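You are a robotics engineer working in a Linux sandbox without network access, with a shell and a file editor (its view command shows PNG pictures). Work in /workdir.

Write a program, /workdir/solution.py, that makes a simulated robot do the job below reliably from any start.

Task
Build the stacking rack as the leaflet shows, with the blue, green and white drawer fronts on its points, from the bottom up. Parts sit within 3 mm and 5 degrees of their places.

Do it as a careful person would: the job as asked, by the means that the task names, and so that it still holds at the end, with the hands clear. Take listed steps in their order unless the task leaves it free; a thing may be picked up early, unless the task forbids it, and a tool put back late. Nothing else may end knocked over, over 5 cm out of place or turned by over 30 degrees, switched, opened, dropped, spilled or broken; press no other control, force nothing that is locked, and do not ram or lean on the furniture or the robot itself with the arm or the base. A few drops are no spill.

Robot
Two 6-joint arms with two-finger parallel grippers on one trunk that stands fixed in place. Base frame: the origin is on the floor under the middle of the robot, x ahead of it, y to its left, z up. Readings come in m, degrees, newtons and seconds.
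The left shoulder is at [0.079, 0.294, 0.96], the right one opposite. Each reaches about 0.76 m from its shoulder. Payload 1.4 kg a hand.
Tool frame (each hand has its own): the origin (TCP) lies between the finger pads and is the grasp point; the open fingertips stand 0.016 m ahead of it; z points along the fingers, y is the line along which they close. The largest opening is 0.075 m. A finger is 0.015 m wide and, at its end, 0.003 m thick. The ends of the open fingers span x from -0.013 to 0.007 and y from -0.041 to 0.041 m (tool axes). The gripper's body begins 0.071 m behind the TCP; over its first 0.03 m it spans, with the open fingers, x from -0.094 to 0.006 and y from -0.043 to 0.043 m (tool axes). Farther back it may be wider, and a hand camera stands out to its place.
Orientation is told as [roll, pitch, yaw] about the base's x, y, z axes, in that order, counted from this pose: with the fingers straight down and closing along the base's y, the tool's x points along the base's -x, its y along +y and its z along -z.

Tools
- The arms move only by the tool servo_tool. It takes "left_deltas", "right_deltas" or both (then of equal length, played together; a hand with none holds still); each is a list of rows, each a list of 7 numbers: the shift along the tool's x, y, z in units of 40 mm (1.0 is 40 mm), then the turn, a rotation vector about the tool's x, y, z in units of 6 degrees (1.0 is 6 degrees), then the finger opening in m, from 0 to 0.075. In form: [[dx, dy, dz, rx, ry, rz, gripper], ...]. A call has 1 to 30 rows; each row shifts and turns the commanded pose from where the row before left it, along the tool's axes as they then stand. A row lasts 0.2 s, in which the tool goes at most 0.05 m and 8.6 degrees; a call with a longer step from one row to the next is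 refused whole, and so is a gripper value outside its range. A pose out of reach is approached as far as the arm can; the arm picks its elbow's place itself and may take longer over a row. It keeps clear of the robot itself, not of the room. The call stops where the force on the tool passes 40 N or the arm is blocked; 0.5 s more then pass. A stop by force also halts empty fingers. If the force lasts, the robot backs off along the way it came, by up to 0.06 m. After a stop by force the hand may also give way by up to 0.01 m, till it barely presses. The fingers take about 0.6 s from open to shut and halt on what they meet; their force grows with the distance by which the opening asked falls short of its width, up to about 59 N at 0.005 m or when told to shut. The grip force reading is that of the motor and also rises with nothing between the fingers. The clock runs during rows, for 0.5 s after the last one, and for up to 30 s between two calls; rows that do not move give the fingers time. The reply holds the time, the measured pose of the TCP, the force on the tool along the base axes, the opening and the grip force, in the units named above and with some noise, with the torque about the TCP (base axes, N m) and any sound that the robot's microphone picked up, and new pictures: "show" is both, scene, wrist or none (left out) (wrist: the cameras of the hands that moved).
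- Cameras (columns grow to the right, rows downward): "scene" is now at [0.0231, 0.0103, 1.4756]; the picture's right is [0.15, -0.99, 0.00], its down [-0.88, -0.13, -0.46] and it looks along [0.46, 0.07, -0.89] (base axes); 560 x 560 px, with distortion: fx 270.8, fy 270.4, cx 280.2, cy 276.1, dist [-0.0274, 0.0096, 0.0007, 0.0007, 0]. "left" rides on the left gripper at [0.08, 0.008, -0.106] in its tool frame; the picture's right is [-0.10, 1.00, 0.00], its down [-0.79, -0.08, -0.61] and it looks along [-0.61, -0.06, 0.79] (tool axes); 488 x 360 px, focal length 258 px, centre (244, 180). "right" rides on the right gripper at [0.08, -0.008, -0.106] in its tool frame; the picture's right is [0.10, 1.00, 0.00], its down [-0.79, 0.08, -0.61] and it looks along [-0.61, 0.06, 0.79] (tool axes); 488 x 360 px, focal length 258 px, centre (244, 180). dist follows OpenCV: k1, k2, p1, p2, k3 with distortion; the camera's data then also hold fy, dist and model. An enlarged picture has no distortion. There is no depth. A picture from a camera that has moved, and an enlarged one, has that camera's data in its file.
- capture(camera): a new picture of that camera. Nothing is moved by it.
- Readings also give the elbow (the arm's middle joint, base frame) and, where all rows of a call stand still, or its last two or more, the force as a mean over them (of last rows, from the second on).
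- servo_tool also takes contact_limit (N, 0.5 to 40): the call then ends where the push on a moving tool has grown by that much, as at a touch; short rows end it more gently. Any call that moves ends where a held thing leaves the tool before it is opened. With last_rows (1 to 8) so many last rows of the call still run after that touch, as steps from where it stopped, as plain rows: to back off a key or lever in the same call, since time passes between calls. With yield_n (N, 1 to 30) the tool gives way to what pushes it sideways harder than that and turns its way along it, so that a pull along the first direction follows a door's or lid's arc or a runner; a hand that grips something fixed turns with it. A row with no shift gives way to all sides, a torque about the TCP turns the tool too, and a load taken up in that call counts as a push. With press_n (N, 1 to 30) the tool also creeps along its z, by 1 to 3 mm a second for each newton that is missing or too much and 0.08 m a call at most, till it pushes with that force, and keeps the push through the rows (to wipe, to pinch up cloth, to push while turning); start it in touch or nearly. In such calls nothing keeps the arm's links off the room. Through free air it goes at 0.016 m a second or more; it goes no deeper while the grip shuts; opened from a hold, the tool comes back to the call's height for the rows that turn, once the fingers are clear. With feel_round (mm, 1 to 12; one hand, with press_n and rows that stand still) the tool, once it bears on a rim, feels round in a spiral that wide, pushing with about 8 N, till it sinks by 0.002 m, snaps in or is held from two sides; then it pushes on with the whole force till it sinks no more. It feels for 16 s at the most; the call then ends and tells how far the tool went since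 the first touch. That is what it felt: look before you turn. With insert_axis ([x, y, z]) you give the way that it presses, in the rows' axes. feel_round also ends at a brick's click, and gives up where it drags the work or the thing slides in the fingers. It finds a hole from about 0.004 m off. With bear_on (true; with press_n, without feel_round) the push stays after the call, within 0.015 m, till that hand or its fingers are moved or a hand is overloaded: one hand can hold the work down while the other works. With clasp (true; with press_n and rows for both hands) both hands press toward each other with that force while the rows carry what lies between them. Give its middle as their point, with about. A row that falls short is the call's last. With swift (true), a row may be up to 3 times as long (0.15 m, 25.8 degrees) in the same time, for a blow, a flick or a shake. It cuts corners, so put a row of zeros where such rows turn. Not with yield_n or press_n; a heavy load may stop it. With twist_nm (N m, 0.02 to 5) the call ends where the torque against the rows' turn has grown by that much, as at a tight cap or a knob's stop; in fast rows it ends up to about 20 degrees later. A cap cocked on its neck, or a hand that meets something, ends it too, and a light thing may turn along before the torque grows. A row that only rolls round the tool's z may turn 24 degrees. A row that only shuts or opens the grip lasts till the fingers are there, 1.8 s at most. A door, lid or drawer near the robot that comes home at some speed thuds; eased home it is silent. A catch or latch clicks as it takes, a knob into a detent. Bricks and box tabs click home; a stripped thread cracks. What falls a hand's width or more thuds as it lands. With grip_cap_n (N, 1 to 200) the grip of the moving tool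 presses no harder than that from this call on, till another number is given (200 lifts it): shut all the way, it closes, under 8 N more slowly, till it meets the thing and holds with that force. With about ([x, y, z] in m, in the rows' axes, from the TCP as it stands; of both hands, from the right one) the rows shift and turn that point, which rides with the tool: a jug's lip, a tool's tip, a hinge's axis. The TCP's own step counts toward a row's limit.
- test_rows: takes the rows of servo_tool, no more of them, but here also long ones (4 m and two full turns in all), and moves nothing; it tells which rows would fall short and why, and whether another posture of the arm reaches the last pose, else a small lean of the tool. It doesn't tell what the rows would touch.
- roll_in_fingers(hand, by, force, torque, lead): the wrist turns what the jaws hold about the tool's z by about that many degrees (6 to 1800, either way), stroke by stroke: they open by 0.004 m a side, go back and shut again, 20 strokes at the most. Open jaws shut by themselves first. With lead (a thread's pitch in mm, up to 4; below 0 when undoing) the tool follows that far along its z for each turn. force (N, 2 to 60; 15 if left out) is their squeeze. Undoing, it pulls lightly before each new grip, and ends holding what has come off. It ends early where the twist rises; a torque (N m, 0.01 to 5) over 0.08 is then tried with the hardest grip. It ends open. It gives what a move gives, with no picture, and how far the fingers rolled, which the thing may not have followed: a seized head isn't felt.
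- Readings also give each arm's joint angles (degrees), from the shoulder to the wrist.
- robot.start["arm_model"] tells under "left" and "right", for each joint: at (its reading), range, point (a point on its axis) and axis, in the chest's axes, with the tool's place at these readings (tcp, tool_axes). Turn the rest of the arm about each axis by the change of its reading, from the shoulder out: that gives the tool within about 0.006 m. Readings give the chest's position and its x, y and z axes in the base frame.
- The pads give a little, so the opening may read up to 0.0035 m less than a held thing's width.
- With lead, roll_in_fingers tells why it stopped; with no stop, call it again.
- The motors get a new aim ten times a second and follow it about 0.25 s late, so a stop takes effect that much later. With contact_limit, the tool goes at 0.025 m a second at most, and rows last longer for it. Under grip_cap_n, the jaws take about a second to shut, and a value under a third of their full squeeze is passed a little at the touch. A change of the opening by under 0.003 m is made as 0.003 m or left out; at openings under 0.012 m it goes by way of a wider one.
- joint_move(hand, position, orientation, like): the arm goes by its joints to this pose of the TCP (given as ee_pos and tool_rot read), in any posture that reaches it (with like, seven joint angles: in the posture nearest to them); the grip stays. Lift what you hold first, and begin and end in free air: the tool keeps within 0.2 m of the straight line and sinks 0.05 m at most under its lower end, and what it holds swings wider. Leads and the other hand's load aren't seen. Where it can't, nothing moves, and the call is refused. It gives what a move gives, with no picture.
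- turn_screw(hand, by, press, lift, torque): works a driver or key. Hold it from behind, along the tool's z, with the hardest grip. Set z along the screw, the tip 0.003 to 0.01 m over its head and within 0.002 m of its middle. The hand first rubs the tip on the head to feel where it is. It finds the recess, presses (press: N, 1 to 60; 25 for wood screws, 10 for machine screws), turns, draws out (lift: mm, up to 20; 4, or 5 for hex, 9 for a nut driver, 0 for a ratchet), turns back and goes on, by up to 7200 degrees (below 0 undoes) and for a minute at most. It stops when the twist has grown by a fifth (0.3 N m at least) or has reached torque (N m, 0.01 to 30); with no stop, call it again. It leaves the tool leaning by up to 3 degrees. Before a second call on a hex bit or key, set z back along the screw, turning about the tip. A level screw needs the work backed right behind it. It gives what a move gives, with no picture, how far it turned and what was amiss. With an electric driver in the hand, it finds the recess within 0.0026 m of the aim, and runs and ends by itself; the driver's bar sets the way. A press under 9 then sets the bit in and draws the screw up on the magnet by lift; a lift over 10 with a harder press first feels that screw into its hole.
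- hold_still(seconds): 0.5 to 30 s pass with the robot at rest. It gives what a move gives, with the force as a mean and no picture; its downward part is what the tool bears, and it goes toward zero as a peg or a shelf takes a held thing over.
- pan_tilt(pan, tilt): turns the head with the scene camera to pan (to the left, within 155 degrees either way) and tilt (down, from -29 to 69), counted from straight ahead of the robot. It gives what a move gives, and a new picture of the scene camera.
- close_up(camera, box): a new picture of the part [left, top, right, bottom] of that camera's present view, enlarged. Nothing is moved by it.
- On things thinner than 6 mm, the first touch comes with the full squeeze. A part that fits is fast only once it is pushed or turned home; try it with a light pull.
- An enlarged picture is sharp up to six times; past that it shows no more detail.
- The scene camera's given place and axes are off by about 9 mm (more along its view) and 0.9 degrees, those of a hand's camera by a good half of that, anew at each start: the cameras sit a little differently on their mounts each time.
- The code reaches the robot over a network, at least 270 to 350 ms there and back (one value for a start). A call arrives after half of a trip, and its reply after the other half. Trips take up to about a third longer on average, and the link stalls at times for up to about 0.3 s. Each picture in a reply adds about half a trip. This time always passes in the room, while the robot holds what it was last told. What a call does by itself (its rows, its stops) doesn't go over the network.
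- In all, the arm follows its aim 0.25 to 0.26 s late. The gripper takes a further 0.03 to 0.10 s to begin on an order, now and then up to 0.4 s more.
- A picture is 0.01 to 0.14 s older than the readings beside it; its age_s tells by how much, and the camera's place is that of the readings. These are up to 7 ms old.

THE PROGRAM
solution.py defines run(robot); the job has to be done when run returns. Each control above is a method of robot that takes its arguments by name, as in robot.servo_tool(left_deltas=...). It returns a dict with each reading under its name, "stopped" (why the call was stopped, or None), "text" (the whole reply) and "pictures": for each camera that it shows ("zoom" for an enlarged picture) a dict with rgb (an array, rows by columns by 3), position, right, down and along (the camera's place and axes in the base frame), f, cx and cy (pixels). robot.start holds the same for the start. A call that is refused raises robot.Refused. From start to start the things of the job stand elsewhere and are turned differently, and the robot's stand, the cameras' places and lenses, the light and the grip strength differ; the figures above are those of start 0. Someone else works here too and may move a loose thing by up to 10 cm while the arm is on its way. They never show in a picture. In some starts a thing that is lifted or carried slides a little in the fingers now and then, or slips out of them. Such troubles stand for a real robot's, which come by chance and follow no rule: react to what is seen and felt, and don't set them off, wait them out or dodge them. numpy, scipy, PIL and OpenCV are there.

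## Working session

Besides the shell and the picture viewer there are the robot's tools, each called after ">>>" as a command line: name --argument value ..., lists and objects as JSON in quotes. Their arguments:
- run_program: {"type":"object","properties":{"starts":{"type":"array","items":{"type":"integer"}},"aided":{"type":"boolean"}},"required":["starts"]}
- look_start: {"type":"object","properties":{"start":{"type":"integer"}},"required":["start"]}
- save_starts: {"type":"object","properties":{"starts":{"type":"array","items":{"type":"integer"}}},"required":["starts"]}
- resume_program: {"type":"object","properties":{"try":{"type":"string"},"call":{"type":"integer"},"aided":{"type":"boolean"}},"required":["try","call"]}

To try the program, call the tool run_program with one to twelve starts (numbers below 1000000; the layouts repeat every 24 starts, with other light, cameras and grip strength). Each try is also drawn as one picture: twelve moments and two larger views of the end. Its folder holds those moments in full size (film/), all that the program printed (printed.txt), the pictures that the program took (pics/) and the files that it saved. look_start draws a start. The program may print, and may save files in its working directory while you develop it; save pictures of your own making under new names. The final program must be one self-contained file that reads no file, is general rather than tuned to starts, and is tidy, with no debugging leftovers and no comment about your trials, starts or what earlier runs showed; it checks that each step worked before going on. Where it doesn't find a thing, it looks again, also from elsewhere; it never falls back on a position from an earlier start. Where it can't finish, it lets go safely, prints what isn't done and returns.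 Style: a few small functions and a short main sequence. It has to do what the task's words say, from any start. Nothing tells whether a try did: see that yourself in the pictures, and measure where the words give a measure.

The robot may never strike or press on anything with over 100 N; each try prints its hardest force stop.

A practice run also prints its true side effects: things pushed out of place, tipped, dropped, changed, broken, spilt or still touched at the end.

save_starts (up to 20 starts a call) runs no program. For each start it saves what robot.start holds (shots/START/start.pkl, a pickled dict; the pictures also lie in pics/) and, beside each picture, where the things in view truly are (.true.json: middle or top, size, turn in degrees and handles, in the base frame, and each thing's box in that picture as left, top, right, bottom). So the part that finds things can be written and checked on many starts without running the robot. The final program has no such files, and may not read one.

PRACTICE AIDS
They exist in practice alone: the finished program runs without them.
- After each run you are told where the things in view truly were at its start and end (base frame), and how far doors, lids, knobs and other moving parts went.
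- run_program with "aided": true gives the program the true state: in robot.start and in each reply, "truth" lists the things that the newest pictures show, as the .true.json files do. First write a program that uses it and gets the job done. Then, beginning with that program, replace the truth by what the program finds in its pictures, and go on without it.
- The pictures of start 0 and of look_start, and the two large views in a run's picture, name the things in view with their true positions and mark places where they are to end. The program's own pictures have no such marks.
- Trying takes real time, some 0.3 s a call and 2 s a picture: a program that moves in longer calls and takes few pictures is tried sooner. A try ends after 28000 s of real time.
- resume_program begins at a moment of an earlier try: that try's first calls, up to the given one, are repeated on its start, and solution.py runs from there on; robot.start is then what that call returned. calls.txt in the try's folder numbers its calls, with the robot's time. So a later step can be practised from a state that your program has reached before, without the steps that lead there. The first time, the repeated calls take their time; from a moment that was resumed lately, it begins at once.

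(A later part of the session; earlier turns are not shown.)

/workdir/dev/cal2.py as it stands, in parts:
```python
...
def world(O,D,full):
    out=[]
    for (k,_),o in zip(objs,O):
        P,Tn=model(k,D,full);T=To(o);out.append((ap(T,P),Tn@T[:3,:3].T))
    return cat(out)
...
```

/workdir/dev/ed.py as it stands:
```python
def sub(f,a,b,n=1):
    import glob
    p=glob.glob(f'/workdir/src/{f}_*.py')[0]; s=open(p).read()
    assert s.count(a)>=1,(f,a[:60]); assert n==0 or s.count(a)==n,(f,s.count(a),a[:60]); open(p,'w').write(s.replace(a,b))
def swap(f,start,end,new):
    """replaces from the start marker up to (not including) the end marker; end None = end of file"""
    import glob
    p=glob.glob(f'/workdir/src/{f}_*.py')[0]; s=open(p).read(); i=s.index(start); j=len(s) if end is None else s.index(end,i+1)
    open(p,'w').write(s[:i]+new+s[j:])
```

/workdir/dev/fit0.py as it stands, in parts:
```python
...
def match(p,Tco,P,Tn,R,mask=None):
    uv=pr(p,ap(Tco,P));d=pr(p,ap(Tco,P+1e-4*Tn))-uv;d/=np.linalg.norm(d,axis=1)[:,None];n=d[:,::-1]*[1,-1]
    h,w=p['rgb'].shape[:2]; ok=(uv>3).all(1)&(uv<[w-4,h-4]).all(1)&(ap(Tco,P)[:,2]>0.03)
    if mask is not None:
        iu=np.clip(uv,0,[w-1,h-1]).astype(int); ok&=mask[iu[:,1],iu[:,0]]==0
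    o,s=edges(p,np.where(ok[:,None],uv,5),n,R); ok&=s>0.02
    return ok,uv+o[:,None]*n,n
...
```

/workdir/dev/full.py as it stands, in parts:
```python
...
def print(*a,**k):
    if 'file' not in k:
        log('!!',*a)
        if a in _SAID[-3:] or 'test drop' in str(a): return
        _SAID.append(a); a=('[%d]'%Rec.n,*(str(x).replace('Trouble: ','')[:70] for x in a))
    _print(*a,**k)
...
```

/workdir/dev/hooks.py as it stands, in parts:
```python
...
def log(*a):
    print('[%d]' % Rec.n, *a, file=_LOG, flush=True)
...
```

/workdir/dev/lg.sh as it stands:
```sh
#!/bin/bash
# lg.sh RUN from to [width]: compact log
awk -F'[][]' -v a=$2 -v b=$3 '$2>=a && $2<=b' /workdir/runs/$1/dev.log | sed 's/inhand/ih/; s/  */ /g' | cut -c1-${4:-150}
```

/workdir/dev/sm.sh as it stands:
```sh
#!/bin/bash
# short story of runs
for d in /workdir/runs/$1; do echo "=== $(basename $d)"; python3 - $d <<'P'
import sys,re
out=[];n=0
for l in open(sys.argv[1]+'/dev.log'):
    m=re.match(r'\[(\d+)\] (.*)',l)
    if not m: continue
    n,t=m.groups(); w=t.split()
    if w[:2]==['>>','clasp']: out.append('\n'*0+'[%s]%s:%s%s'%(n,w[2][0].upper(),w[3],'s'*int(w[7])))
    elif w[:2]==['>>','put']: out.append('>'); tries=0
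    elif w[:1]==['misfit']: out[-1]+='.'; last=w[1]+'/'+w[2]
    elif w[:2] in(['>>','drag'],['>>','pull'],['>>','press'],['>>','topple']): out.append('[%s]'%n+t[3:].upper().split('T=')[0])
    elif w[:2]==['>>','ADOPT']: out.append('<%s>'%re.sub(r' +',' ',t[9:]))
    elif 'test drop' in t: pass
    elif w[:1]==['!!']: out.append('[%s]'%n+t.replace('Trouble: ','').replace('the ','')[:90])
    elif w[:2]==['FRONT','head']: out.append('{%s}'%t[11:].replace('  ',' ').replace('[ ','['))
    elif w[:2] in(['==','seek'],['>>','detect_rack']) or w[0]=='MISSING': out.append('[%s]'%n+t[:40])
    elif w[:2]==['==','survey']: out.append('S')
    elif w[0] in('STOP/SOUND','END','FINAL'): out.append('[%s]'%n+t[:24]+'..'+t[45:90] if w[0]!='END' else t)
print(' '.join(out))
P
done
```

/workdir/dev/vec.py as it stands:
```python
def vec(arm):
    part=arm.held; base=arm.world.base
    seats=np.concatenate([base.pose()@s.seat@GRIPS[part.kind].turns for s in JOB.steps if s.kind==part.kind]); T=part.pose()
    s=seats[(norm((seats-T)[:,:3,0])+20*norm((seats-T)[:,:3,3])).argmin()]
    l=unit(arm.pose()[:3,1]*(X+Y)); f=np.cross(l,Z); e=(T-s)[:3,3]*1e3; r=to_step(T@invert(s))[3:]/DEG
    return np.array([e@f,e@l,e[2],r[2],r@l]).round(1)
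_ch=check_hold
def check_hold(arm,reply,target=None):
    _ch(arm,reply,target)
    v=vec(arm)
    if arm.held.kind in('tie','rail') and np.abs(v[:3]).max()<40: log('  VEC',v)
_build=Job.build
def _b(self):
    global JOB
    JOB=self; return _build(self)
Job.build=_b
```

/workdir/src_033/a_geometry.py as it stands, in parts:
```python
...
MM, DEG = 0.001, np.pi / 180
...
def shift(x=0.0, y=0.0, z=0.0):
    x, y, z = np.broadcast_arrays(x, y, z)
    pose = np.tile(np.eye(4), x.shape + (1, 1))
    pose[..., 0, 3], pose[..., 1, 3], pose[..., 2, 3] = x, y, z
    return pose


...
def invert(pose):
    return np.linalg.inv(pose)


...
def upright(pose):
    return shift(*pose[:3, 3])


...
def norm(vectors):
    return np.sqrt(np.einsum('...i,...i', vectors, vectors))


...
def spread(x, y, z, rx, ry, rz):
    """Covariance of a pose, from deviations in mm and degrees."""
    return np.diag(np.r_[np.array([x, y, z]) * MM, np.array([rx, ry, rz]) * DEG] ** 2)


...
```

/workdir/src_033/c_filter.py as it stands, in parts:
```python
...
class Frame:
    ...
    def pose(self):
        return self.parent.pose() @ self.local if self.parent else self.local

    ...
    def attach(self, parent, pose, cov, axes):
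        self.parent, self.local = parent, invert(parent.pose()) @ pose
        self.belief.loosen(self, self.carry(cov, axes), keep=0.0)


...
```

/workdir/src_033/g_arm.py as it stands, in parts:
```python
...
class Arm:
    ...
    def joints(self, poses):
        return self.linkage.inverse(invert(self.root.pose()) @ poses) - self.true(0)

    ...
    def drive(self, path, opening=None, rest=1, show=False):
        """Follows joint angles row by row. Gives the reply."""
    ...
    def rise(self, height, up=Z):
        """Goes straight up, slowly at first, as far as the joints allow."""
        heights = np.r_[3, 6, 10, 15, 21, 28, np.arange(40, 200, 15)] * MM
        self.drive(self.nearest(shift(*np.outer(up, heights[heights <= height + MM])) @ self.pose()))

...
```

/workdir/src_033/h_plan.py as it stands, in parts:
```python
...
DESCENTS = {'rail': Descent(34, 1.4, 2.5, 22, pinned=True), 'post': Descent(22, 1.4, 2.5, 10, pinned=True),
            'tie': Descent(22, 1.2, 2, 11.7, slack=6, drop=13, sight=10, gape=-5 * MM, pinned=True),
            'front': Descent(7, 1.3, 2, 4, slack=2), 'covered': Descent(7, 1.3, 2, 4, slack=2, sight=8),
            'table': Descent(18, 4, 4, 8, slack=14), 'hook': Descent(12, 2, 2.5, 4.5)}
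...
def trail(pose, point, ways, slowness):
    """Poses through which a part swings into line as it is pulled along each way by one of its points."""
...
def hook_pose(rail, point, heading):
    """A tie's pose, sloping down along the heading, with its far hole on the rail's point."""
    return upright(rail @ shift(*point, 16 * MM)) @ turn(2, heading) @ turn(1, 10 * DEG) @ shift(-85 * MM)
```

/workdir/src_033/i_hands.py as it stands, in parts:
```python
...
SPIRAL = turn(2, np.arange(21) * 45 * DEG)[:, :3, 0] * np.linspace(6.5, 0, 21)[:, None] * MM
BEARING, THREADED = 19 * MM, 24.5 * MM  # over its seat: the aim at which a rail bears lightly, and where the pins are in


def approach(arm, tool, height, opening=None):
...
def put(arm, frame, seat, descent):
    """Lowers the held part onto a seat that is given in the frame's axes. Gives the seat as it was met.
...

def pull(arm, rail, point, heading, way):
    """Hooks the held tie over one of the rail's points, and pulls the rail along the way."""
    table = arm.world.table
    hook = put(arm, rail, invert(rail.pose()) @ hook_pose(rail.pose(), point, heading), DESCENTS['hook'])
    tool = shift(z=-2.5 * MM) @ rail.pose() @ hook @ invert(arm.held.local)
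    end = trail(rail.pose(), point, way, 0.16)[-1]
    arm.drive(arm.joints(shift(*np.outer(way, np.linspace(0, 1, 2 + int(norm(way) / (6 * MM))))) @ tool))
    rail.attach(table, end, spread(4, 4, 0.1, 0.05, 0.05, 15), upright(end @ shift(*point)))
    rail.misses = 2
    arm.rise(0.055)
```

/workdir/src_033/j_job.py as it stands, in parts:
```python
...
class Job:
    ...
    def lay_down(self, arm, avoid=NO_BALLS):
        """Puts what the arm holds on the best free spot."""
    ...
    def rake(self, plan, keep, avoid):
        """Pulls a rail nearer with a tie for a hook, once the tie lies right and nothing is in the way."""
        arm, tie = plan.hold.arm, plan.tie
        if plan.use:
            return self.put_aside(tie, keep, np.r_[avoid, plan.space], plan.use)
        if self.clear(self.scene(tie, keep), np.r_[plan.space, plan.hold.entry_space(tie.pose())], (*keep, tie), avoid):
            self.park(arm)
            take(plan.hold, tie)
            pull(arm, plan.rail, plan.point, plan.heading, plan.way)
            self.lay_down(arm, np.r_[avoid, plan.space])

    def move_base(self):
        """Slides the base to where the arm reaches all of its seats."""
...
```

```bash
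cd /workdir/dev; cat > /tmp/e1.py <<'E'
from ed import *
swap('i','def pull(arm, rail, point, heading, way):',None,'''def pull(arm, rail, point, heading, way):
    """Hooks the held tie over one of the rail's points, bears down on it, and pulls the rail along the way."""
    hook = put(arm, rail, invert(rail.pose()) @ hook_pose(rail.pose(), point, heading), DESCENTS['hook'])
    tool, end = rail.pose() @ hook @ invert(arm.held.local), trail(rail.pose(), point, way, 0.16)[-1]
    arm.drive(arm.joints(shift(z=-np.linspace(0.25, 1, 4) * HOOKING) @ tool))
    along = np.outer(np.linspace(0, 1, 2 + int(norm(way) / (6 * MM))), way)
    arm.drive(arm.joints(shift(*(along - HOOKING * Z).T) @ tool))
    rail.attach(arm.world.table, end, spread(4, 4, 0.1, 0.05, 0.05, 15), upright(end @ shift(*point)))
    arm.rise(0.055)
''')
sub('i','''where the pins are in
''','''where the pins are in
HOOKING = 20 * MM                       # how far under its place a hook is aimed, so that it stays on
''')
sub('j','''            self.lay_down(arm, np.r_[avoid, plan.space])
''','''            self.lay_down(arm, np.r_[avoid, plan.space])
            plan.rail.misses = 2
''')
E
python3 - <<'E'
import sys; sys.path.insert(0,'/workdir/dev'); exec(open('/tmp/e1.py').read())
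E
grep -n "def lost" -A4 ../src/*.py; ls ../runs/030_start246/snap | tr '\n' ' '; ./sm.sh '030*246'; cat build.py
```

```text
../src/c_filter.py:99:    def lost(self):
../src/c_filter.py-100-        return not self.step and (self.misses > 1 or not self.found)
../src/c_filter.py-101-
../src/c_filter.py-102-    def slides(self):
../src/c_filter.py-103-        """Whether it lies on something with no pin or finger to hold it."""
0030.pkl 0045.pkl 0079.pkl 0103.pkl 0125.pkl 0132.pkl 0149.pkl 0156.pkl 0173.pkl 0191.pkl 0210.pkl 0226.pkl 0234.pkl 0250.pkl 0270.pkl 0277.pkl 0294.pkl 0301.pkl 0318.pkl 0337.pkl 0352.pkl 0370.pkl 0393.pkl 0401.pkl 0422.pkl 0477.pkl 0484.pkl 0500.pkl 0507.pkl 0537.pkl 0544.pkl 0558.pkl 0575.pkl 0582.pkl 0598.pkl === 030_start246
[30]L:ti4 >.. [45]DRAG [-0.02 -0.05 -0.  ] 27  [45]L:ba0 S [79]L:ra10 >........ [103]L:ra11 >........ S [132]L:bl1 >..... S {bl1 [0.2 -0.7] true [-0. -0.]} [156]L:po15 >.... [175]R:po16 >.... [193]L:po17 >..... [210]L:po14 >..... S {bl1 [0.2 0. ] true [-0. -0.]} [234]R:ra9 >.... [252]L:ra8 >.... S {bl1 [-0.1 0.1] true [-0. -0.]} [277]L:gr2 >...... S {gr2 [-0.7 -0.6] true [-1.5 -0.4]} [301]L:po13 >... [320]R:po12 >...... [337]R:po19 >.. [354]L:po19 >.... [371]R:po18 >....... S {gr2 [-0.9 -0.4] true [-1.5 -0.3]} [401]R:ra7 >....... [424]L:ra6s >......................... S {gr2 [-6.2 0. ] true [-7.3 -0.5]} [484]L:wh3 >..... S {wh3 [0.4 0.4] } [507]L:ti4 >................ S {wh3 [0.8 3.4] } [544]L:wh3 >... [558]L:ti5 >....... S {wh3 [-0.6 -2.1] } [582]L:wh3 >.... S {wh3 [0.4 0.1] } [605]!! The rack is built. END calls 605 cpu 64
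import sys
from lib import source
s=source()
for f in sys.argv[1:]: s+=open('/workdir/dev/'+f).read()
open('/workdir/solution.py','w').write(s)
```

```bash
cd /workdir/dev; cat > res.py <<'E'
RESUME=[('030_start246',422),('030_start246',477),('030_start250',663),('030_start250',722),('030_start244',209),('030_start249',225)]
def PRELUDE(job):
    for s in job.steps: s.descent=DESCENTS[s.kind]
    fr=[s for s in job.steps if s.kind=='front']
    for k,g in ((0,3),(1,6)):
        if fr[k] not in job.groups[g]: job.groups[g].insert(0,fr[k])
    log([[s.name for s in g] for g in job.groups])
E
python3 build.py hooks.py full.py vec.py res.py; ls ../runs/030_start250/snap | tr '\n' ' '; ./sm.sh '030*250' ; ./sm.sh '030*244'
```

```text
0030.pkl 0044.pkl 0077.pkl 0093.pkl 0109.pkl 0116.pkl 0130.pkl 0137.pkl 0154.pkl 0172.pkl 0191.pkl 0209.pkl 0217.pkl 0232.pkl 0250.pkl 0257.pkl 0273.pkl 0280.pkl 0297.pkl 0305.pkl 0321.pkl 0341.pkl 0358.pkl 0366.pkl 0390.pkl 0401.pkl 0430.pkl 0447.pkl 0470.pkl 0488.pkl 0517.pkl 0529.pkl 0555.pkl 0583.pkl 0604.pkl 0615.pkl 0631.pkl 0647.pkl 0663.pkl 0722.pkl 0730.pkl 0746.pkl 0753.pkl 0772.pkl 0779.pkl 0795.pkl 0813.pkl 0820.pkl 0838.pkl === 030_start250
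[30]L:ti4 >.. [44]DRAG [-0.05 -0.01 -0.  ] 19  [44]L:ba0 S [77]L:ra11 >... [93]L:ra8 >... S [116]L:bl1 >... S {bl1 [0.9 -0.1] true [1.3 0.4]} [137]L:po15 >... [156]R:po17 >.... [174]L:po14 >..... [192]R:po16 >..... S {bl1 [1.1 0.6] true [1.3 0.5]} [217]R:ra6 >.... [234]L:ra10 >... S {bl1 [1. 0.5] true [1.3 0.5]} [257]L:gr2 >..... S {gr2 [-0.3 -0.5] true [-0.1 0.1]} [280]R:po12 >..... S {gr2 [-0.6 -0.6] true [-0.6 -0.8]} [305]R:po19 >.... [323]L:po13 >..... [342]R:po18 >.... S {gr2 [-0.7 -0.2] true [-0.6 -0.7]} [366]R:ti5 [374]PULL RA7 [0.03 0.  ] [-0.16 -0.04 -0.  ]  >.... >... [390]R:ra7 [392]!! rail is not where it was expected. S <ra7 0.92/74 table [ 0.73 -0.17 0.74] tilt 0> [401]R:ti5 [409]PULL RA7 [0.03 0.  ] [-0.1  -0.02 -0.  ]  >... >.. S <ra7 0.92/69 table [ 0.7 -0.18 0.74] tilt 0> [430]R:ra7s [438]!! fingers missed rail. S <ra7 0.98/45 lean [ 0.7 -0.18 0.76] tilt 178>.... [447]R:ra7 >.. S <ra7 0.89/65 table [ 0.64 -0.18 0.74] tilt 0> [470]R:ra7 >.... [488]R:ti5 [496]PULL RA9 [-0.03 -0.  ] [-0.08 -0.05 -0.  ]  >.. >.. S [517]R:ra9s [520]!! rail is not where it was expected. S [529]R:ti5 [537]PULL RA9 [-0.03 -0.  ] [-0.04 -0.09 -0.  ]  > [539]!! rail is not where it was expected. >.. S [555]R:ti5 [563]PULL RA9 [-0.03 -0.  ] [-0.04 -0.09 -0.  ]  >. [567]!! rail is not where it was expected. >.. S [583]R:ti5 [591]PULL RA9 [-0.03 -0.  ] [ 0.   -0.05 -0.  ]  >.. >.. [604]R:ra9s [606]!! rail is not where it was expected. S <ra9 0.84/37 table [0.67 0.08 0.74] tilt 0> [615]R:ra9s [622]!! fingers cannot be brought to rail. S <ra9 0.85/39 table [0.67 0.08 0.74] tilt 0> [631]R:ra9s [638]!! fingers cannot be brought to rail. S [647]R:ra9 [654]!! fingers cannot be brought to rail. S [663]R:ra9s >............................. S [730]>> detect_rack  t=0 {gr2 [6.1 0.4] true [6.3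 1.3]} [730]L:wh3 >.... S {wh3 [0.2 -0.2] } [753]L:ti5 >....... S {wh3 [0.7 2.5] } [779]L:wh3 >..... [795]L:ti4 >........ S {wh3 [-1.3 -2.5] } [820]L:wh3 >...... S {wh3 [1.3 0. ] } [845]!! The rack is built. END calls 845 cpu 148
=== 030_start244
[30]L:ti4 >.. [44]DRAG [-0.09 -0.    0.  ] 33  [44]L:ba0 S [77]L:ra11 >.... [94]L:ra10 >... S [116]L:bl1 >.... S {bl1 [-0.1 0.1] true [-0.8 0.6]} [138]L:po13 >...... [156]L:po16 >.... [171]L:po19 >... [185]L:po17 >.... S {bl1 [-0.2 0.2] true [-0.8 0.6]} [209]L:ra6 >....................... [258]!! rail does not go home. >.. S [274]L:ra6 >..... [290]L:ra8 >.... S {bl1 [-0.5 0.1] true [-0.8 0.6]} [313]L:gr2 >.... S {gr2 [0.5 1.2] true [-0.3 1.4]} [335]L:po18 >..... [353]L:po15 >.... [372]L:po14 >..... [389]L:po12 >.... S {gr2 [0.6 1.5] true [1.1 1.6]} [414]L:ra7s >... [434]R:ra9s >.. [452]L:ra9 >... S {gr2 [0.8 1.2] true [1.1 1.6]} [475]L:wh3 >...... S {wh3 [0.1 0. ] } [500]L:ti4 >......... S {wh3 [0. 2.8] } [527]L:wh3 >.... [542]L:ti5 >....... S {wh3 [-0.5 -1.1] } [564]!! The rack is built. END calls 564 cpu 71
```

>>> resume_program --try "030_start246" --call 422 --aided true

```text
start 246: the program ran to its end; ended at 1429 s after 181 calls; force stops 0; side effects: none; picture: runs/034_start246/film.png
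truly, at the start (base frame, m): rack base middle [0.547, 0.224, 0.764], turned -89.0 degrees; pointed rail middle [0.362, 0.011, 0.751], turned -9.0 degrees; pointed rail middle [0.397, -0.354, 0.751], turned 127.0 degrees; blue slab front middle [0.513, 0.502, 0.761], turned -90.0 degrees; rack post middle [0.366, -0.168, 0.785], turned -110.0 degrees; rack post middle [0.551, -0.073, 0.785], turned -117.0 degrees; rack post middle [0.629, -0.059, 0.785], turned -122.0 degrees; rack post middle [0.717, -0.099, 0.785], turned -56.0 degrees; pointed rail middle [0.456, -0.027, 0.751], turned 27.0 degrees; pointed rail middle [0.673, 0.19, 0.751], turned -174.0 degrees; green slab front middle [0.635, 0.485, 0.761], turned -82.0 degrees; rack post middle [0.341, -0.256, 0.785], turned -92.0 degrees; rack post middle [0.483, -0.254, 0.785], turned -104.0 degrees; rack post middle [0.536, -0.207, 0.785], turned -102.0 degrees; rack post middle [0.742, -0.221, 0.785], turned -80.0 degrees; pointed rail middle [0.639, 0.008, 0.751], turned -77.0 degrees
truly, at the end (base frame, m): rack base middle [0.524, 0.174, 0.764], turned -61.0 degrees; pointed rail middle [0.483, 0.248, 0.771], turned 119.0 degrees; pointed rail middle [0.566, 0.099, 0.845], turned 119.0 degrees; blue slab front middle [0.524, 0.174, 0.803], turned -61.0 degrees; rack post middle [0.622, 0.13, 0.891], turned -62.0 degrees; rack post middle [0.427, 0.217, 0.891], turned 2.0 degrees; pointed rail middle [0.566, 0.099, 0.771], turned 119.0 degrees; pointed rail middle [0.483, 0.248, 0.919], turned -61.0 degrees; green slab front middle [0.525, 0.173, 0.877], turned -61.0 degrees; rack post middle [0.427, 0.217, 0.817], turned -107.0 degrees; rack post middle [0.51, 0.068, 0.891], turned -40.0 degrees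; rack post middle [0.51, 0.068, 0.817], turned -87.0 degrees; rack post middle [0.539, 0.279, 0.891], turned 56.0 degrees; pointed rail middle [0.483, 0.248, 0.845], turned -61.0 degrees; pointed rail middle [0.566, 0.099, 0.919], turned -61.0 degrees; white slab front middle [0.523, 0.174, 0.951], turned -61.0 degrees
[181] The rack is built.
```

```bash
cd /workdir/dev; ./sm.sh '034*246'; ./lg.sh 034_start246 0 45 120 | grep -v see
```

```text
=== 034_start246
[2]L:ra6s >...... S {gr2 [-0.8 -0.3] true [-1.5 -0.4]} [27]L:wh3 >.... S {wh3 [0.3 -0.6] } [49]L:ti4 >....................................... S {wh3 [0.8 2.6] } [119]L:wh3 >... [133]L:ti5 >........ S {wh3 [-0.3 -3.9] } [158]L:wh3 >.... S {wh3 [1. 0.7] } [181]!! The rack is built. END calls 181 cpu 18
[0] /workdir/runs/030_start246/snap/0422.pkl
[0] [['rail', 'rail'], ['blue front'], ['blue front', 'post', 'post', 'post', 'post'], ['blue front', 'rail', 'rail'], [
[0] == rescue done 15
[0] == fit done 15
[2] >> clasp left ra6 cost 2.3 skew 1 pitch 48 at [0.67 0.2 0.74] grip [-38. 0. 19.] head -0 t=1042
[10] >> put ra6 [0.48 0.25 0.91] t=1062
[13] VEC [-1.8 -0.8 33.2 -0.5 0.3]
[13] misfit 2.3 33.5
[14] VEC [ 1.4 -0.3 34.5 0.2 -0.2]
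[14] misfit 1.5 34.7
[15] VEC [ 0.4 0.1 34.2 -0. -0. ]
[15] misfit 0.4 34.2
[16] VEC [ 0. 0.2 19.8 0.3 -0.3]
[16] misfit 0.6 20.1
[17] VEC [ 1.1 -0.3 0.6 0.2 -0.6]
[17] misfit 1.2 1.3
[17] >> release width 25.1 t=1083
[20] misfit 0.3 0.3
[20] == fit done 16
[20] == inspect done 16
[20] FRONT wrist gr2 [-1. -0.6] true [-1.5 -0.4]
[20] == survey done 16
[27] FRONT head gr2 [-0.8 -0.3] true [-1.5 -0.4]
[27] offs gr2 [-0.8 -0.3 0.5] ra7 [0.3 0.2 0. ] ra6 [ 0.2 0.3 -0. ] True
[27] == rescue done 16
[27] == fit done 16
[27] >> clasp left wh3 cost 0.1 skew 0 pitch 26 at [0.39 0.52 0.74] grip [ 0. 0. 39.] head 90 t=0
[34] >> put wh3 [0.52 0.18 0.93] t=1113
[37] misfit 1.0 2.5
[38] misfit 1.1 5.2
[39] misfit 0.7 0.5
[39] >> release width 20.8 t=1128
[42] misfit 0.7 0.0
[42] == fit done 17
[42] == inspect done 17
[42] FRONT wrist wh3 [-0.2 -0.6] 
[42] == survey done 17
```

>>> resume_program --try "030_start246" --call 477 --aided true

```text
start 246: the program ran to its end; ended at 1780 s after 285 calls; force stops 0; side effects: none; picture: runs/035_start246/film.png
truly, at the start (base frame, m): rack base middle [0.547, 0.224, 0.764], turned -89.0 degrees; pointed rail middle [0.362, 0.011, 0.751], turned -9.0 degrees; pointed rail middle [0.397, -0.354, 0.751], turned 127.0 degrees; blue slab front middle [0.513, 0.502, 0.761], turned -90.0 degrees; rack post middle [0.366, -0.168, 0.785], turned -110.0 degrees; rack post middle [0.551, -0.073, 0.785], turned -117.0 degrees; rack post middle [0.629, -0.059, 0.785], turned -122.0 degrees; rack post middle [0.717, -0.099, 0.785], turned -56.0 degrees; pointed rail middle [0.456, -0.027, 0.751], turned 27.0 degrees; pointed rail middle [0.673, 0.19, 0.751], turned -174.0 degrees; green slab front middle [0.635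, 0.485, 0.761], turned -82.0 degrees; rack post middle [0.341, -0.256, 0.785], turned -92.0 degrees; rack post middle [0.483, -0.254, 0.785], turned -104.0 degrees; rack post middle [0.536, -0.207, 0.785], turned -102.0 degrees; rack post middle [0.742, -0.221, 0.785], turned -80.0 degrees; pointed rail middle [0.639, 0.008, 0.751], turned -77.0 degrees
truly, at the end (base frame, m): rack base middle [0.524, 0.174, 0.764], turned -61.0 degrees; pointed rail middle [0.483, 0.248, 0.771], turned 119.0 degrees; pointed rail middle [0.566, 0.099, 0.845], turned 119.0 degrees; blue slab front middle [0.524, 0.174, 0.803], turned -61.0 degrees; rack post middle [0.622, 0.13, 0.891], turned -62.0 degrees; rack post middle [0.427, 0.217, 0.891], turned -3.0 degrees; pointed rail middle [0.566, 0.099, 0.771], turned 119.0 degrees; pointed rail middle [0.483, 0.249, 0.919], turned -61.0 degrees; green slab front middle [0.528, 0.168, 0.877], turned -61.0 degrees; rack post middle [0.427, 0.217, 0.817], turned -105.0 degrees; rack post middle [0.51, 0.068, 0.891], turned -40.0 degrees; rack post middle [0.51, 0.068, 0.817], turned -87.0 degrees; rack post middle [0.539, 0.28, 0.891], turned 54.0 degrees; pointed rail middle [0.483, 0.248, 0.845], turned -61.0 degrees; pointed rail middle [0.566, 0.1, 0.919], turned -61.0 degrees; white slab front middle [0.525, 0.174, 0.951], turned -61.0 degrees
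[108] the tie does not go home.
[285] The rack is built.
```

```bash
cd /workdir/dev; ./sm.sh '035*246'; ./lg.sh 035_start246 0 30 160
```

```text
=== 035_start246
[0]L:wh3 >................ S {wh3 [0.8 -0.6] true [-0.3 0. ]} [41]L:ti4 >......................................... [108]!! tie does not go home. >... S [125]L:ti4 >............................................. [195]!! tie does not go home. >... S [212]L:ti4 >.............. [239]L:ti5 >....... S {wh3 [1.1 -1.8] true [1. -1.8]} [263]L:wh3 >.... S {wh3 [0. -1.] true [-0.7 -0.8]} [285]!! The rack is built. END calls 285 cpu 29
[0] /workdir/runs/030_start246/snap/0477.pkl
[0] [['rail', 'rail'], ['blue front'], ['blue front', 'post', 'post', 'post', 'post'], ['blue front', 'rail', 'rail'], ['green front'], ['green front', 'post', 
[0] == rescue done 16
[0] == fit done 16
[0] >> clasp left wh3 cost 0.1 skew 0 pitch 26 at [0.39 0.52 0.74] grip [ 0. 0. 39.] head 90 
[2] see cam1.4mm/0.48 ti4:0.92 po17:0.89 ra11:0.77 ba0:0.55 po19:0.90 bl1:0.85 *wh3:0.98
[3] see cam1.3mm/0.22 ti4:0.93 po17:0.86 ba0:0.51 *wh3:0.97
[4] see cam0.4mm/0.13 ti4:0.93 po17:0.76 ba0:0.87 *wh3:0.97
[8] see cam1.2mm/0.25 ti4:0.93 po17:0.88 ba0:0.75 ra11:0.83 *wh3:0.99 ih [ 0.1 0.6 0.2 0.2 -0. 0.1]
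[8] >> put wh3 [0.51 0.18 0.93] t=1186
[10] see cam1.9mm/0.68 ra7:0.79 ra6:0.80 po12:0.89 *wh3:0.94 ih [-0. -0.1 -0. 0.1 -0. 0. ]
[11] see cam0.5mm/0.17 ra7:0.83 po12:0.91 ra6:0.78 *wh3:0.94 ih [-0. 0.1 -0. 0. -0. 0. ]
[11] misfit 2.6 2.9
[12] see cam0.3mm/0.06 ra7:0.81 ra6:0.79 po12:0.91 *wh3:0.94 ih [-0. 0. 0. 0. -0. 0.]
[12] misfit 1.7 4.2
[13] see cam1.3mm/0.32 ra7:0.75 ra6:0.93 po12:0.95 *wh3:0.95 ih [ 0. 0. -0. 0. 0. 0.]
[13] misfit 2.2 8.7
[14] see cam0.6mm/0.15 ra7:0.74 ra6:0.87 po12:0.88 *wh3:0.95 ih [-0. -0. 0. -0. -0. -0.]
[14] misfit 1.3 5.9
[15] see cam0.2mm/0.02 ra7:0.80 ra6:0.93 po12:0.96 *wh3:0.94 ih [ 0. -0. -0. 0. 0. 0.]
[15] misfit 0.8 11.2
[16] see cam0.2mm/0.13 ra7:0.81 ra6:0.87 po12:0.92 *wh3:0.94 ih [0. 0. 0. 0. 0. 0.]
[16] misfit 1.2 4.7
[17] see cam0.7mm/0.11 ra7:0.79 ra6:0.90 *wh3:0.92 ih [ 0.1 0.3 -0.1 0.5 -0.1 -0. ]
[17] misfit 3.4 0.8
[17] misfit 3.4 0.8
[19] see cam0.4mm/0.13 ra7:0.71 ra6:0.86 po12:0.90 *wh3:0.95 ih [-0. 0. 0. 0.1 -0. 0. ]
[21] see cam0.6mm/0.14 ra7:0.82 ra6:0.82 *wh3:0.95 ih [-0. 0. 0. 0.1 -0. 0. ]
[22] see cam0.5mm/0.21 ra7:0.86 ra6:0.85 po12:0.90 *wh3:0.93 ih [-0. 0.1 0. 0. 0. 0. ]
[22] misfit 0.7 4.8
[23] see cam0.8mm/0.15 ra7:0.80 po12:0.92 *wh3:0.92 ih [ 0. 0.1 0. 0.1 -0. -0. ]
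[23] misfit 4.5 0.7
[23] misfit 4.5 0.7
[25] see cam0.4mm/0.07 ra7:0.78 ra6:0.70 po12:0.92 *wh3:0.92 ih [-0. -0.1 0. -0. -0. 0. ]
[27] see cam0.4mm/0.07 ra7:0.77 ra6:0.86 *wh3:0.94 ih [-0. -0. -0. 0. -0. 0.]
[28] see cam0.7mm/0.24 ra7:0.79 ra6:0.83 po12:0.91 *wh3:0.93 ih [-0. 0.1 0. 0. -0. -0. ]
[28] misfit 2.0 8.3
[29] see cam0.2mm/0.10 ra7:0.83 ra6:0.76 po12:0.75 *wh3:0.93 ih [ 0. 0. 0. 0. 0. -0.]
[29] misfit 1.3 6.4
[30] see cam0.4mm/0.06 ra7:0.73 ra6:0.85 po12:0.95 *wh3:0.94 ih [-0. -0. 0. -0. -0. -0.]
[30] misfit 0.7 9.4
```

```bash
cd /workdir/dev; ./lg.sh 035_start246 41 240 110 | grep -v "see\|misfit" | tr '\n' ' ' | sed 's/VEC //g' | cut -c1-6000; cat vc.sh; cat cl.py
```

```text
[41] FRONT head wh3 [ 0.8 -0.6] true [-0.3 0. ] [41] offs wh3 [ 0.8 -0.6 0. ] True [41] == rescue done 17 [41] == fit done 17 [41] >> clasp left ti4 cost 1.0 skew 0 pitch 34 at [0.47 0.72 0.74] grip [-36. 0. 23.] head -0 t=0 [49] >> put ti4 [0.57 0.21 0.92] t=1274 [51] [ 0.9 23.5 26.3 0.3 0.3] [52] [-0.2 0.1 16.3 -0. -0.2] [53] [-0.2 0.1 23.3 0. 0. ] [54] [ 1.4 1.5 14.2 0. -0.4] [55] [ 4.6 0.7 14.7 0.1 -0.3] [56] [ 3.2 -1.1 12.8 -0.1 -0.8] [57] [ 1.8 -0.1 13.7 0.2 -0.6] [59] [ 2.3 0.4 34.7 0.1 -1. ] [61] [ 2.1 18.8 32.4 -0. -0.5] [62] [ 0.7 1.9 26.9 0.3 -0.1] [63] [-1. -0.1 19.6 0.1 0.1] [64] [ 0.8 -0.3 14.3 -0.6 -0.4] [65] [ 2.2 0.4 13.7 0.1 -0.6] [66] [ 3.2 0.6 10.5 1. -1.7] [67] [ 2.4 -0.5 12.7 -0.2 -1.1] [69] [ 3.8 -1.6 30.5 -0.5 -1.7] [71] [ 1.2 20.9 32.8 0.1 -0.9] [72] [ 3.1 -0. 20. -0.3 -0.1] [73] [ 2.5 2.2 14.2 0.3 -0.5] [74] [ 6.1 2.1 14.9 0.3 -0.5] [75] [ 2.2 1.4 14.7 -0.2 -1.1] [76] [ 3.8 3.4 14.5 0.3 -0.5] [78] [ 4.3 4. 32.9 0.2 -0.7] [80] [ 2.1 22.8 34.8 0. -0.5] [81] [-1.6 5.3 24.9 0.2 -0.1] [82] [ 0.8 1.4 19. -0. 0.1] [83] [ 1.8 2.7 14.2 -0. -0.5] [84] [ 4. 4.9 14.9 0.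 -0.5] [85] [ 1.6 3.7 15. -0.3 -1. ] [86] [ 2.6 4.5 14.5 -0. -0.8] [88] [ 3.6 5.2 33.2 -0.2 -1.1] [90] [ 3.6 24.1 38.3 -0.1 -1. ] [91] [-0.2 1. 21.8 0. -0.1] [92] [ 0.2 -2. 22.2 0.5 -0.1] [93] [ 1.9 -0.3 14. -0.2 -0.7] [94] [ 3.7 0.5 15.7 -0.2 -0.6] [95] [ 1.5 -0.9 13.2 -0.5 -0.7] [96] [ 2.4 -0.5 13.3 -0.1 -0.8] [98] [ 2.5 1.5 32.2 -0.3 -1.3] [101] [-3.2 3.2 22. 0. -0.2] [102] [-2.3 -0.7 23.2 -0.3 -0. ] [103] [-1.4 0.7 14.3 0.2 -0.4] [104] [ 0.2 2.6 15.5 0.3 -0.5] [105] [ 0.4 1.7 14.7 -0. -0.9] [106] [-0.6 1.8 14.8 0.2 -0.5] [108] [ 0. 3.1 34.2 0.1 -0.8] [108] !! Trouble: the tie does not go home. [110] >> put ti4 [0.55 0.43 0.74] t=1406 [115] >> release width 22.8 t=1420 [118] == survey done 17 [125] == fit done 17 [125] >> clasp left ti4 cost 1.0 skew 0 pitch 26 at [0.54 0.43 0.74] grip [-46. 0. 24.] head -0 t=0 [132] >> put ti4 [0.57 0.21 0.92] t=1451 [134] [-0. 26.4 31. 0.5 -2.6] [135] [ 2. -0.8 17.3 -0. 0.2] [136] [-0.2 0.2 20.6 -0.1 -0.1] [137] [ 0.6 0.9 13.8 -0.2 -0.5] [138] [ 3.9 1.3 14.7 -0.3 -0.5] [139] [ 2.8 -0.1 12.7 -0.5 -0.9] [140] [ 2.6 1.2 13.2 -0.1 -0.5] [142] [ 3.6 1.6 32.4 -0. -0.9] [144] [ 3.2 24.4 34.6 -0.4 -2.2] [145] [-0.2 0.7 21.1 -0.3 0.2] [146] [ 1.2 1.8 13.9 0.1 -0.7] [147] [ 3.5 2.5 15.1 0.1 -0.8] [148] [ 2.2 1.4 14.9 -0.2 -1.2] [149] [ 1.2 1.9 14.2 0. -0.7] [151] [ 2.5 3.1 34.3 0. -1.3] [153] [ 3.7 25.2 36.1 0. -2.4] [154] [ 1.5 2.3 21.5 0.4 -0.1] [155] [ 2.6 -0.2 20.8 -0.1 -0. ] [156] [ 3.9 2.1 14.2 -0. -0.5] [157] [ 7.4 1.5 15.3 0. -0.5] [158] [ 4.2 -0.2 14.4 -0.2 -0.9] [159] [ 4.1 1.7 14. 0. -0.6] [161] [ 5.7 2. 33.4 0.1 -1.1] [163] [ 3.8 24.1 33.1 -0.4 -2.1] [164] [ 0.3 4.5 21.5 0.1 0.1] [165] [ 1.2 2.2 22.3 0.1 -0.2] [166] [ 1.7 2.5 14.1 0. -0.8] [167] [ 4.2 3.8 16.4 0.1 -0.8] [168] [ 1.2 1.8 14.9 -0.3 -1. ] [169] [-0. 5.2 14.6 0.1 -0.9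] [171] [ 0.9 4.6 34.7 -0.1 -1.2] [174] [ 0. -1. 22.4 0.2 0. ] [175] [-0.5 -0.4 20.6 0.2 -0.1] [176] [ 0.1 -2.3 23.4 -0. -0. ] [177] [ 1.1 -1. 14. -0.1 -0.7] [178] [ 3. 0. 14.4 0.1 -0.6] [179] [ 2.3 -0.7 12.7 -0.2 -1.2] [180] [ 1.7 0.1 13.8 -0.2 -0.8] [182] [ 2.8 1. 33. -0.2 -1.1] [184] [ 3.1 25.4 39.4 -0.3 -2.8] [185] [-3.3 1.6 21. 0. -0. ] [186] [-1.8 1.6 21.7 0.1 0.2] [187] [-1.2 -0.5 22.4 0.1 -0.2] [188] [-3.4 1.2 21.2 0.3 0.3] [189] [-2.3 -0. 22.4 -0.2 -0.2] [190] [-1.6 0.5 14.4 -0.3 -0.6] [191] [ 0.8 1.8 16.2 -0.2 -0.7] [192] [-1.1 -0.2 14.5 -0.5 -1. ] [193] [-1.7 2.9 14.2 0.1 -0.8] [195] [-0.4 3.1 34.9 0.1 -1.3] [195] !! Trouble: the tie does not go home. [197] >> put ti4 [0.54 0.46 0.74] t=1594 [202] >> release width 22.8 t=1610 [205] == survey done 17 [212] == fit done 17 [212] >> clasp left ti4 cost 1.3 skew 0 pitch 34 at [0.54 0.46 0.74] grip [-36. 0. 23.] head -0 t=0 [219] >> put ti4 [0.57 0.21 0.92] t=1641 [221] [-1.2 25.4 25.4 0.5 -0.4] [222] [ 0.7 -2.1 15.5 0. -0.1] [223] [ 0.3 0.8 22.4 0. 0.2] [224] [ 2.2 1.3 14.5 -0.2 -0.6] [225] [ 3.9 2.2 15.1 -0.2 -0.6] [226] [ 1.1 1.5 15.1 -0.4 -1. ] [227] [ 1.8 2.3 14.7 -0.2 -0.7] [229] [ 2.6 4. 34.4 -0.3 -0.9] [231] [ 2. 23.4 33.9 -0.3 -1.4] [232] [-0.5 1.8 22.2 -0. -0.2] [233] [ 0.3 0.4 24.3 -0.1 0.2] [234] [ 1.1 1. 14.3 -0. -0.6] [235] [ 2.1 1.7 14.4 0.2 -0.5] [236] [ 2.3 -0.4 9.3 -0. -0.8] [236] >> release width 22.8 t=1682 [239] == fit done 18 [239] >> clasp left ti5 cost 0.7 skew 0 pitch 26 at [0.35 0.27 0.74] grip [-33. 0. 24.] head -0 t=1687 
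#!/bin/bash
# vc.sh RUN from to: misfit vectors and the posts' shares
awk -F'[][]' -v a=$2 -v b=$3 '$2>=a && $2<=b' /workdir/runs/$1/dev.log | python3 -c "
import sys,re
po=''
for l in sys.stdin:
    if ' see ' in l: po=' '.join(x[2:] for x in re.findall(r'po\d+:[\d.]+',l)[:4]).replace('0.','.')
    if 'VEC' in l: print(re.sub(' +',' ',l.strip()).replace('VEC ',''),po)
    if '!!' in l or '>>' in l: print(l.strip()[:100])
"
import pickle,sys,glob,numpy as np
np.set_printoptions(precision=1,suppress=True,linewidth=200)
d=glob.glob('/workdir/runs/'+sys.argv[1])[0]; a,b=map(int,sys.argv[2:4]); f=open(d+'/calls.pkl','rb')
for n in range(b+1):
    name,k,r=pickle.load(f)
    if n>=a and name=='servo_tool':
        s='left' if 'left_deltas' in k else 'right'; rows=np.array(k[s+'_deltas'])
        print(n,s[0],len(rows),'sum',(rows[:,:6].sum(0)*[40,40,40,6,6,6]),'q',np.array(r[s+'_joint angles'])[[0,1,3,4,5,6]],'p',np.array(r[s+'_ee_pos'])*1e3,'F',np.array(r[s+'_force']),'w%.1f'%(r[s+'_grip_width']*1e3))
```

```bash
cd /workdir/dev; head -3 ../runs/035_start246/calls.txt | cut -c1-150; wc -l ../runs/035_start246/calls.txt; ls ../runs/035_start246/snap; cat st.py; cat ../src/b_shapes.py | head -75
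```

```text
1 1.4 s pan_tilt
2 7.0 s servo_tool
3 11.4 s servo_tool
762 ../runs/035_start246/calls.txt
0477.pkl
0511.pkl
0518.pkl
0602.pkl
0689.pkl
0716.pkl
0733.pkl
0740.pkl
0755.pkl
import re,glob,sys,numpy as np,collections
rows=[]
for d in sorted(sum((glob.glob('/workdir/runs/'+p) for p in sys.argv[1:]),[])):
    try: L=open(d+'/dev.log').read().split('\n')
    except: continue
    cur=None
    for l in L:
        m=re.match(r'\[(\d+)\] >> clasp (\w+) (\w+) cost \S+ skew (\d) pitch (\d+).*grip \[\s*(\S+)',l)
        if m: g=(m[2],m[3],int(m[4]),int(m[5]),float(m[6])); cur=None; continue
        m=re.match(r'\[(\d+)\] >> put (ra\d+) \[\s*(\S+)\s+(\S+)\s+(\S+)\]',l)
        if m and float(m[5])>.75: cur=dict(run=d[-12:].replace('_start',':'),n=int(m[1]),g=g,z=float(m[5]),v=[],ok=False); rows.append(cur); continue
        if cur is None: continue
        m=re.match(r'\[(\d+)\]\s+VEC \[(.*)\]',l)
        if m: cur['v'].append((int(m[1]),np.array(m[2].split(),float)))
        if '>> release' in l: cur['ok']=True; cur['end']=int(l[1:l.index(']')]); cur=None
        elif '!!' in l: cur['end']=int(l[1:l.index(']')]); cur=None
tab=collections.defaultdict(list)
for r in rows:
    if not r['v']: continue
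    # a failed sink: the misfit before was lined up, and the reading after is high and not lined up by a hover
    n=r['end']-r['n']; tries=1+max(0,(n-7+2)//7)
    r['tries']=tries; tab[r['g'][3],round(r['z'],2)>.77].append(tries if r['ok'] or tries>2 else 0)
for k in sorted(tab): print(k,len(tab[k]),dict(sorted(collections.Counter(tab[k]).items())))
for r in rows:
    if r.get('tries',0)>=2: print(r['run'],r['n'],r['g'],r['z'],r['tries'],r['ok'],r['v'][-1][1])


# ---------------------------------------------------------------- the parts' shapes (mm)
# An edge is sampled in rows of: point, tangent, the normals of its two faces, and a radius that
# is not zero only where it is the outline of a round surface, whose place depends on the view.
# A solid is a row of: centre, half sizes, and the radius that rounds it as seen from above.

def edge_line(a, b, normal_a=0 * Z, normal_b=0 * Z):
    count = max(2, int(norm(np.subtract(b, a)) / 4))
    points = np.linspace(a, b, count + 2)[1:-1]
    return np.c_[points * MM, np.tile(np.r_[unit(np.subtract(b, a)), normal_a, normal_b, 0], (count, 1))]


def rounded(edges, radius):
    """The outlines of the surfaces that lie at the radius around the edges."""
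    return [edge + side * radius * MM * np.eye(13)[12] for edge in edges for side in (-1, 1)]


def frustum_edges(foot, top):
    """The edges between two four-cornered outlines that run anticlockwise."""
    foot, top = np.array(foot, float), np.array(top, float)
    sides = unit(np.cross(np.roll(foot, -1, 0) - foot, top - foot))
    return [edge for i in range(4) for edge in (edge_line(foot[i - 1], foot[i], -Z, sides[i - 1]),
                                                edge_line(top[i - 1], top[i], Z, sides[i - 1]),
                                                edge_line(foot[i], top[i], sides[i - 1], sides[i]))]


def slab_edges(length, width, height, inset=0.0):
    corners = np.array([[1, 1, 0], [-1, 1, 0], [-1, -1, 0], [1, -1, 0]]) * [length / 2 - inset, width / 2 - inset, 0]
    return frustum_edges(corners + inset * Z, corners + (height - inset) * Z)


def ring_edge(x, y, z, radius, slope_a, slope_b):
    """A circle between two faces; a slope is the angle of a face's normal above the horizon."""
    angles = np.linspace(0, 2 * np.pi, int(8 + 1.6 * radius), endpoint=False)
    out = np.c_[np.cos(angles), np.sin(angles), 0 * angles]
    normals = [out * np.cos(slope * DEG) + Z * np.sin(slope * DEG) for slope in (slope_a, slope_b)]
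    return np.c_[(out * radius + [x, y, z]) * MM, np.cross(Z, out), normals[0], normals[1], 0 * angles]


def barrel_edges(x, y, low, high, radius):
    return rounded([edge_line((x, y, low), (x, y, high))], radius)


def pin_edges(x, y, low, high):
    return [*barrel_edges(x, y, low, high - 2, 5), ring_edge(x, y, high - 1.7, 5, 0, 45),
            ring_edge(x, y, high, 3.3, 90, 90)]


def point_edges(x):
    corners = np.array([X, Y, -X, -Y])
    return frustum_edges(8.1 * corners + [x, 0, 12], 1.7 * corners + [x, 0, 22])


def hole_edges(x):
    return [ring_edge(x, 0, 12, 5.4, 90, 90), ring_edge(x, 0, 0, 5.4, -90, -90)]


def slab(length, width, height):
    return [0, 0, height / 2, length / 2, width / 2, height / 2, 0]


def rod(x, y, low, high, radius):
    return [x, y, (low + high) / 2, 0, 0, (high - low) / 2, radius]


class Shape:
    """The solids and edges of a kind of part, and balls that cover its body."""

    def __init__(self, solids, edges):
        self.solids, self.edges = np.array(solids) * MM, np.concatenate(edges)
        half = self.solids[0, 3:5] + self.solids[0, 6]
        counts = np.ceil(half / (15 * MM)).astype(int)
        x, y = (np.linspace(-1, 1, 2 * n + 1)[1::2] * size for n, size in zip(counts, half))
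        z = np.arange(6 * MM, 2 * self.solids[0, 5], 26 * MM)
```

```bash
cd /workdir/dev; cat > ts.py <<'E'
import re,glob,sys,collections
for pat in sys.argv[1:]:
  out=[]
  for d in sorted(glob.glob('/workdir/runs/'+pat)):
    try: L=open(d+'/dev.log').read().split('\n')
    except: continue
    cur=None; o=[]
    for l in L:
        m=re.match(r'\[(\d+)\] >> put (ti\d+) \[\s*(\S+)\s+(\S+)\s+(\S+)\]',l)
        if m and float(m[5])>.9: cur=int(m[1]); continue
        if cur is None: continue
        if '>> release' in l or '!!' in l:
            n=int(l[1:l.index(']')])-cur; o.append('%d%s'%(n,'!'*('!!' in l))); cur=None
    out.append(d.split('start')[-1]+':'+','.join(o))
  print(pat,' '.join(out))
E
python3 ts.py '02[3-9]*' '030*'
```

```text
02[3-9]* 144:22,7 154:2! 148: 155:3! 168:5,6 169:8,6 170:4,6 171:6,2!,6 172:7,4 173:6 174:6,5 175:9,62,4 176:8,6 177:19,7 178:7,5 179:5,6 192: 193: 194: 195: 196: 197: 198: 199: 216:10,10 217: 218:7,1!,7 219: 220:8,1!,4 221: 222:1!,29,1!,4 223:3!,6
030* 240:8,7 241:5,5 242:6,4 243:5,6 244:9,5 245:6,37 246:19,6 247:7,8 248:8,15 249: 250:7,7 251:7,7
```

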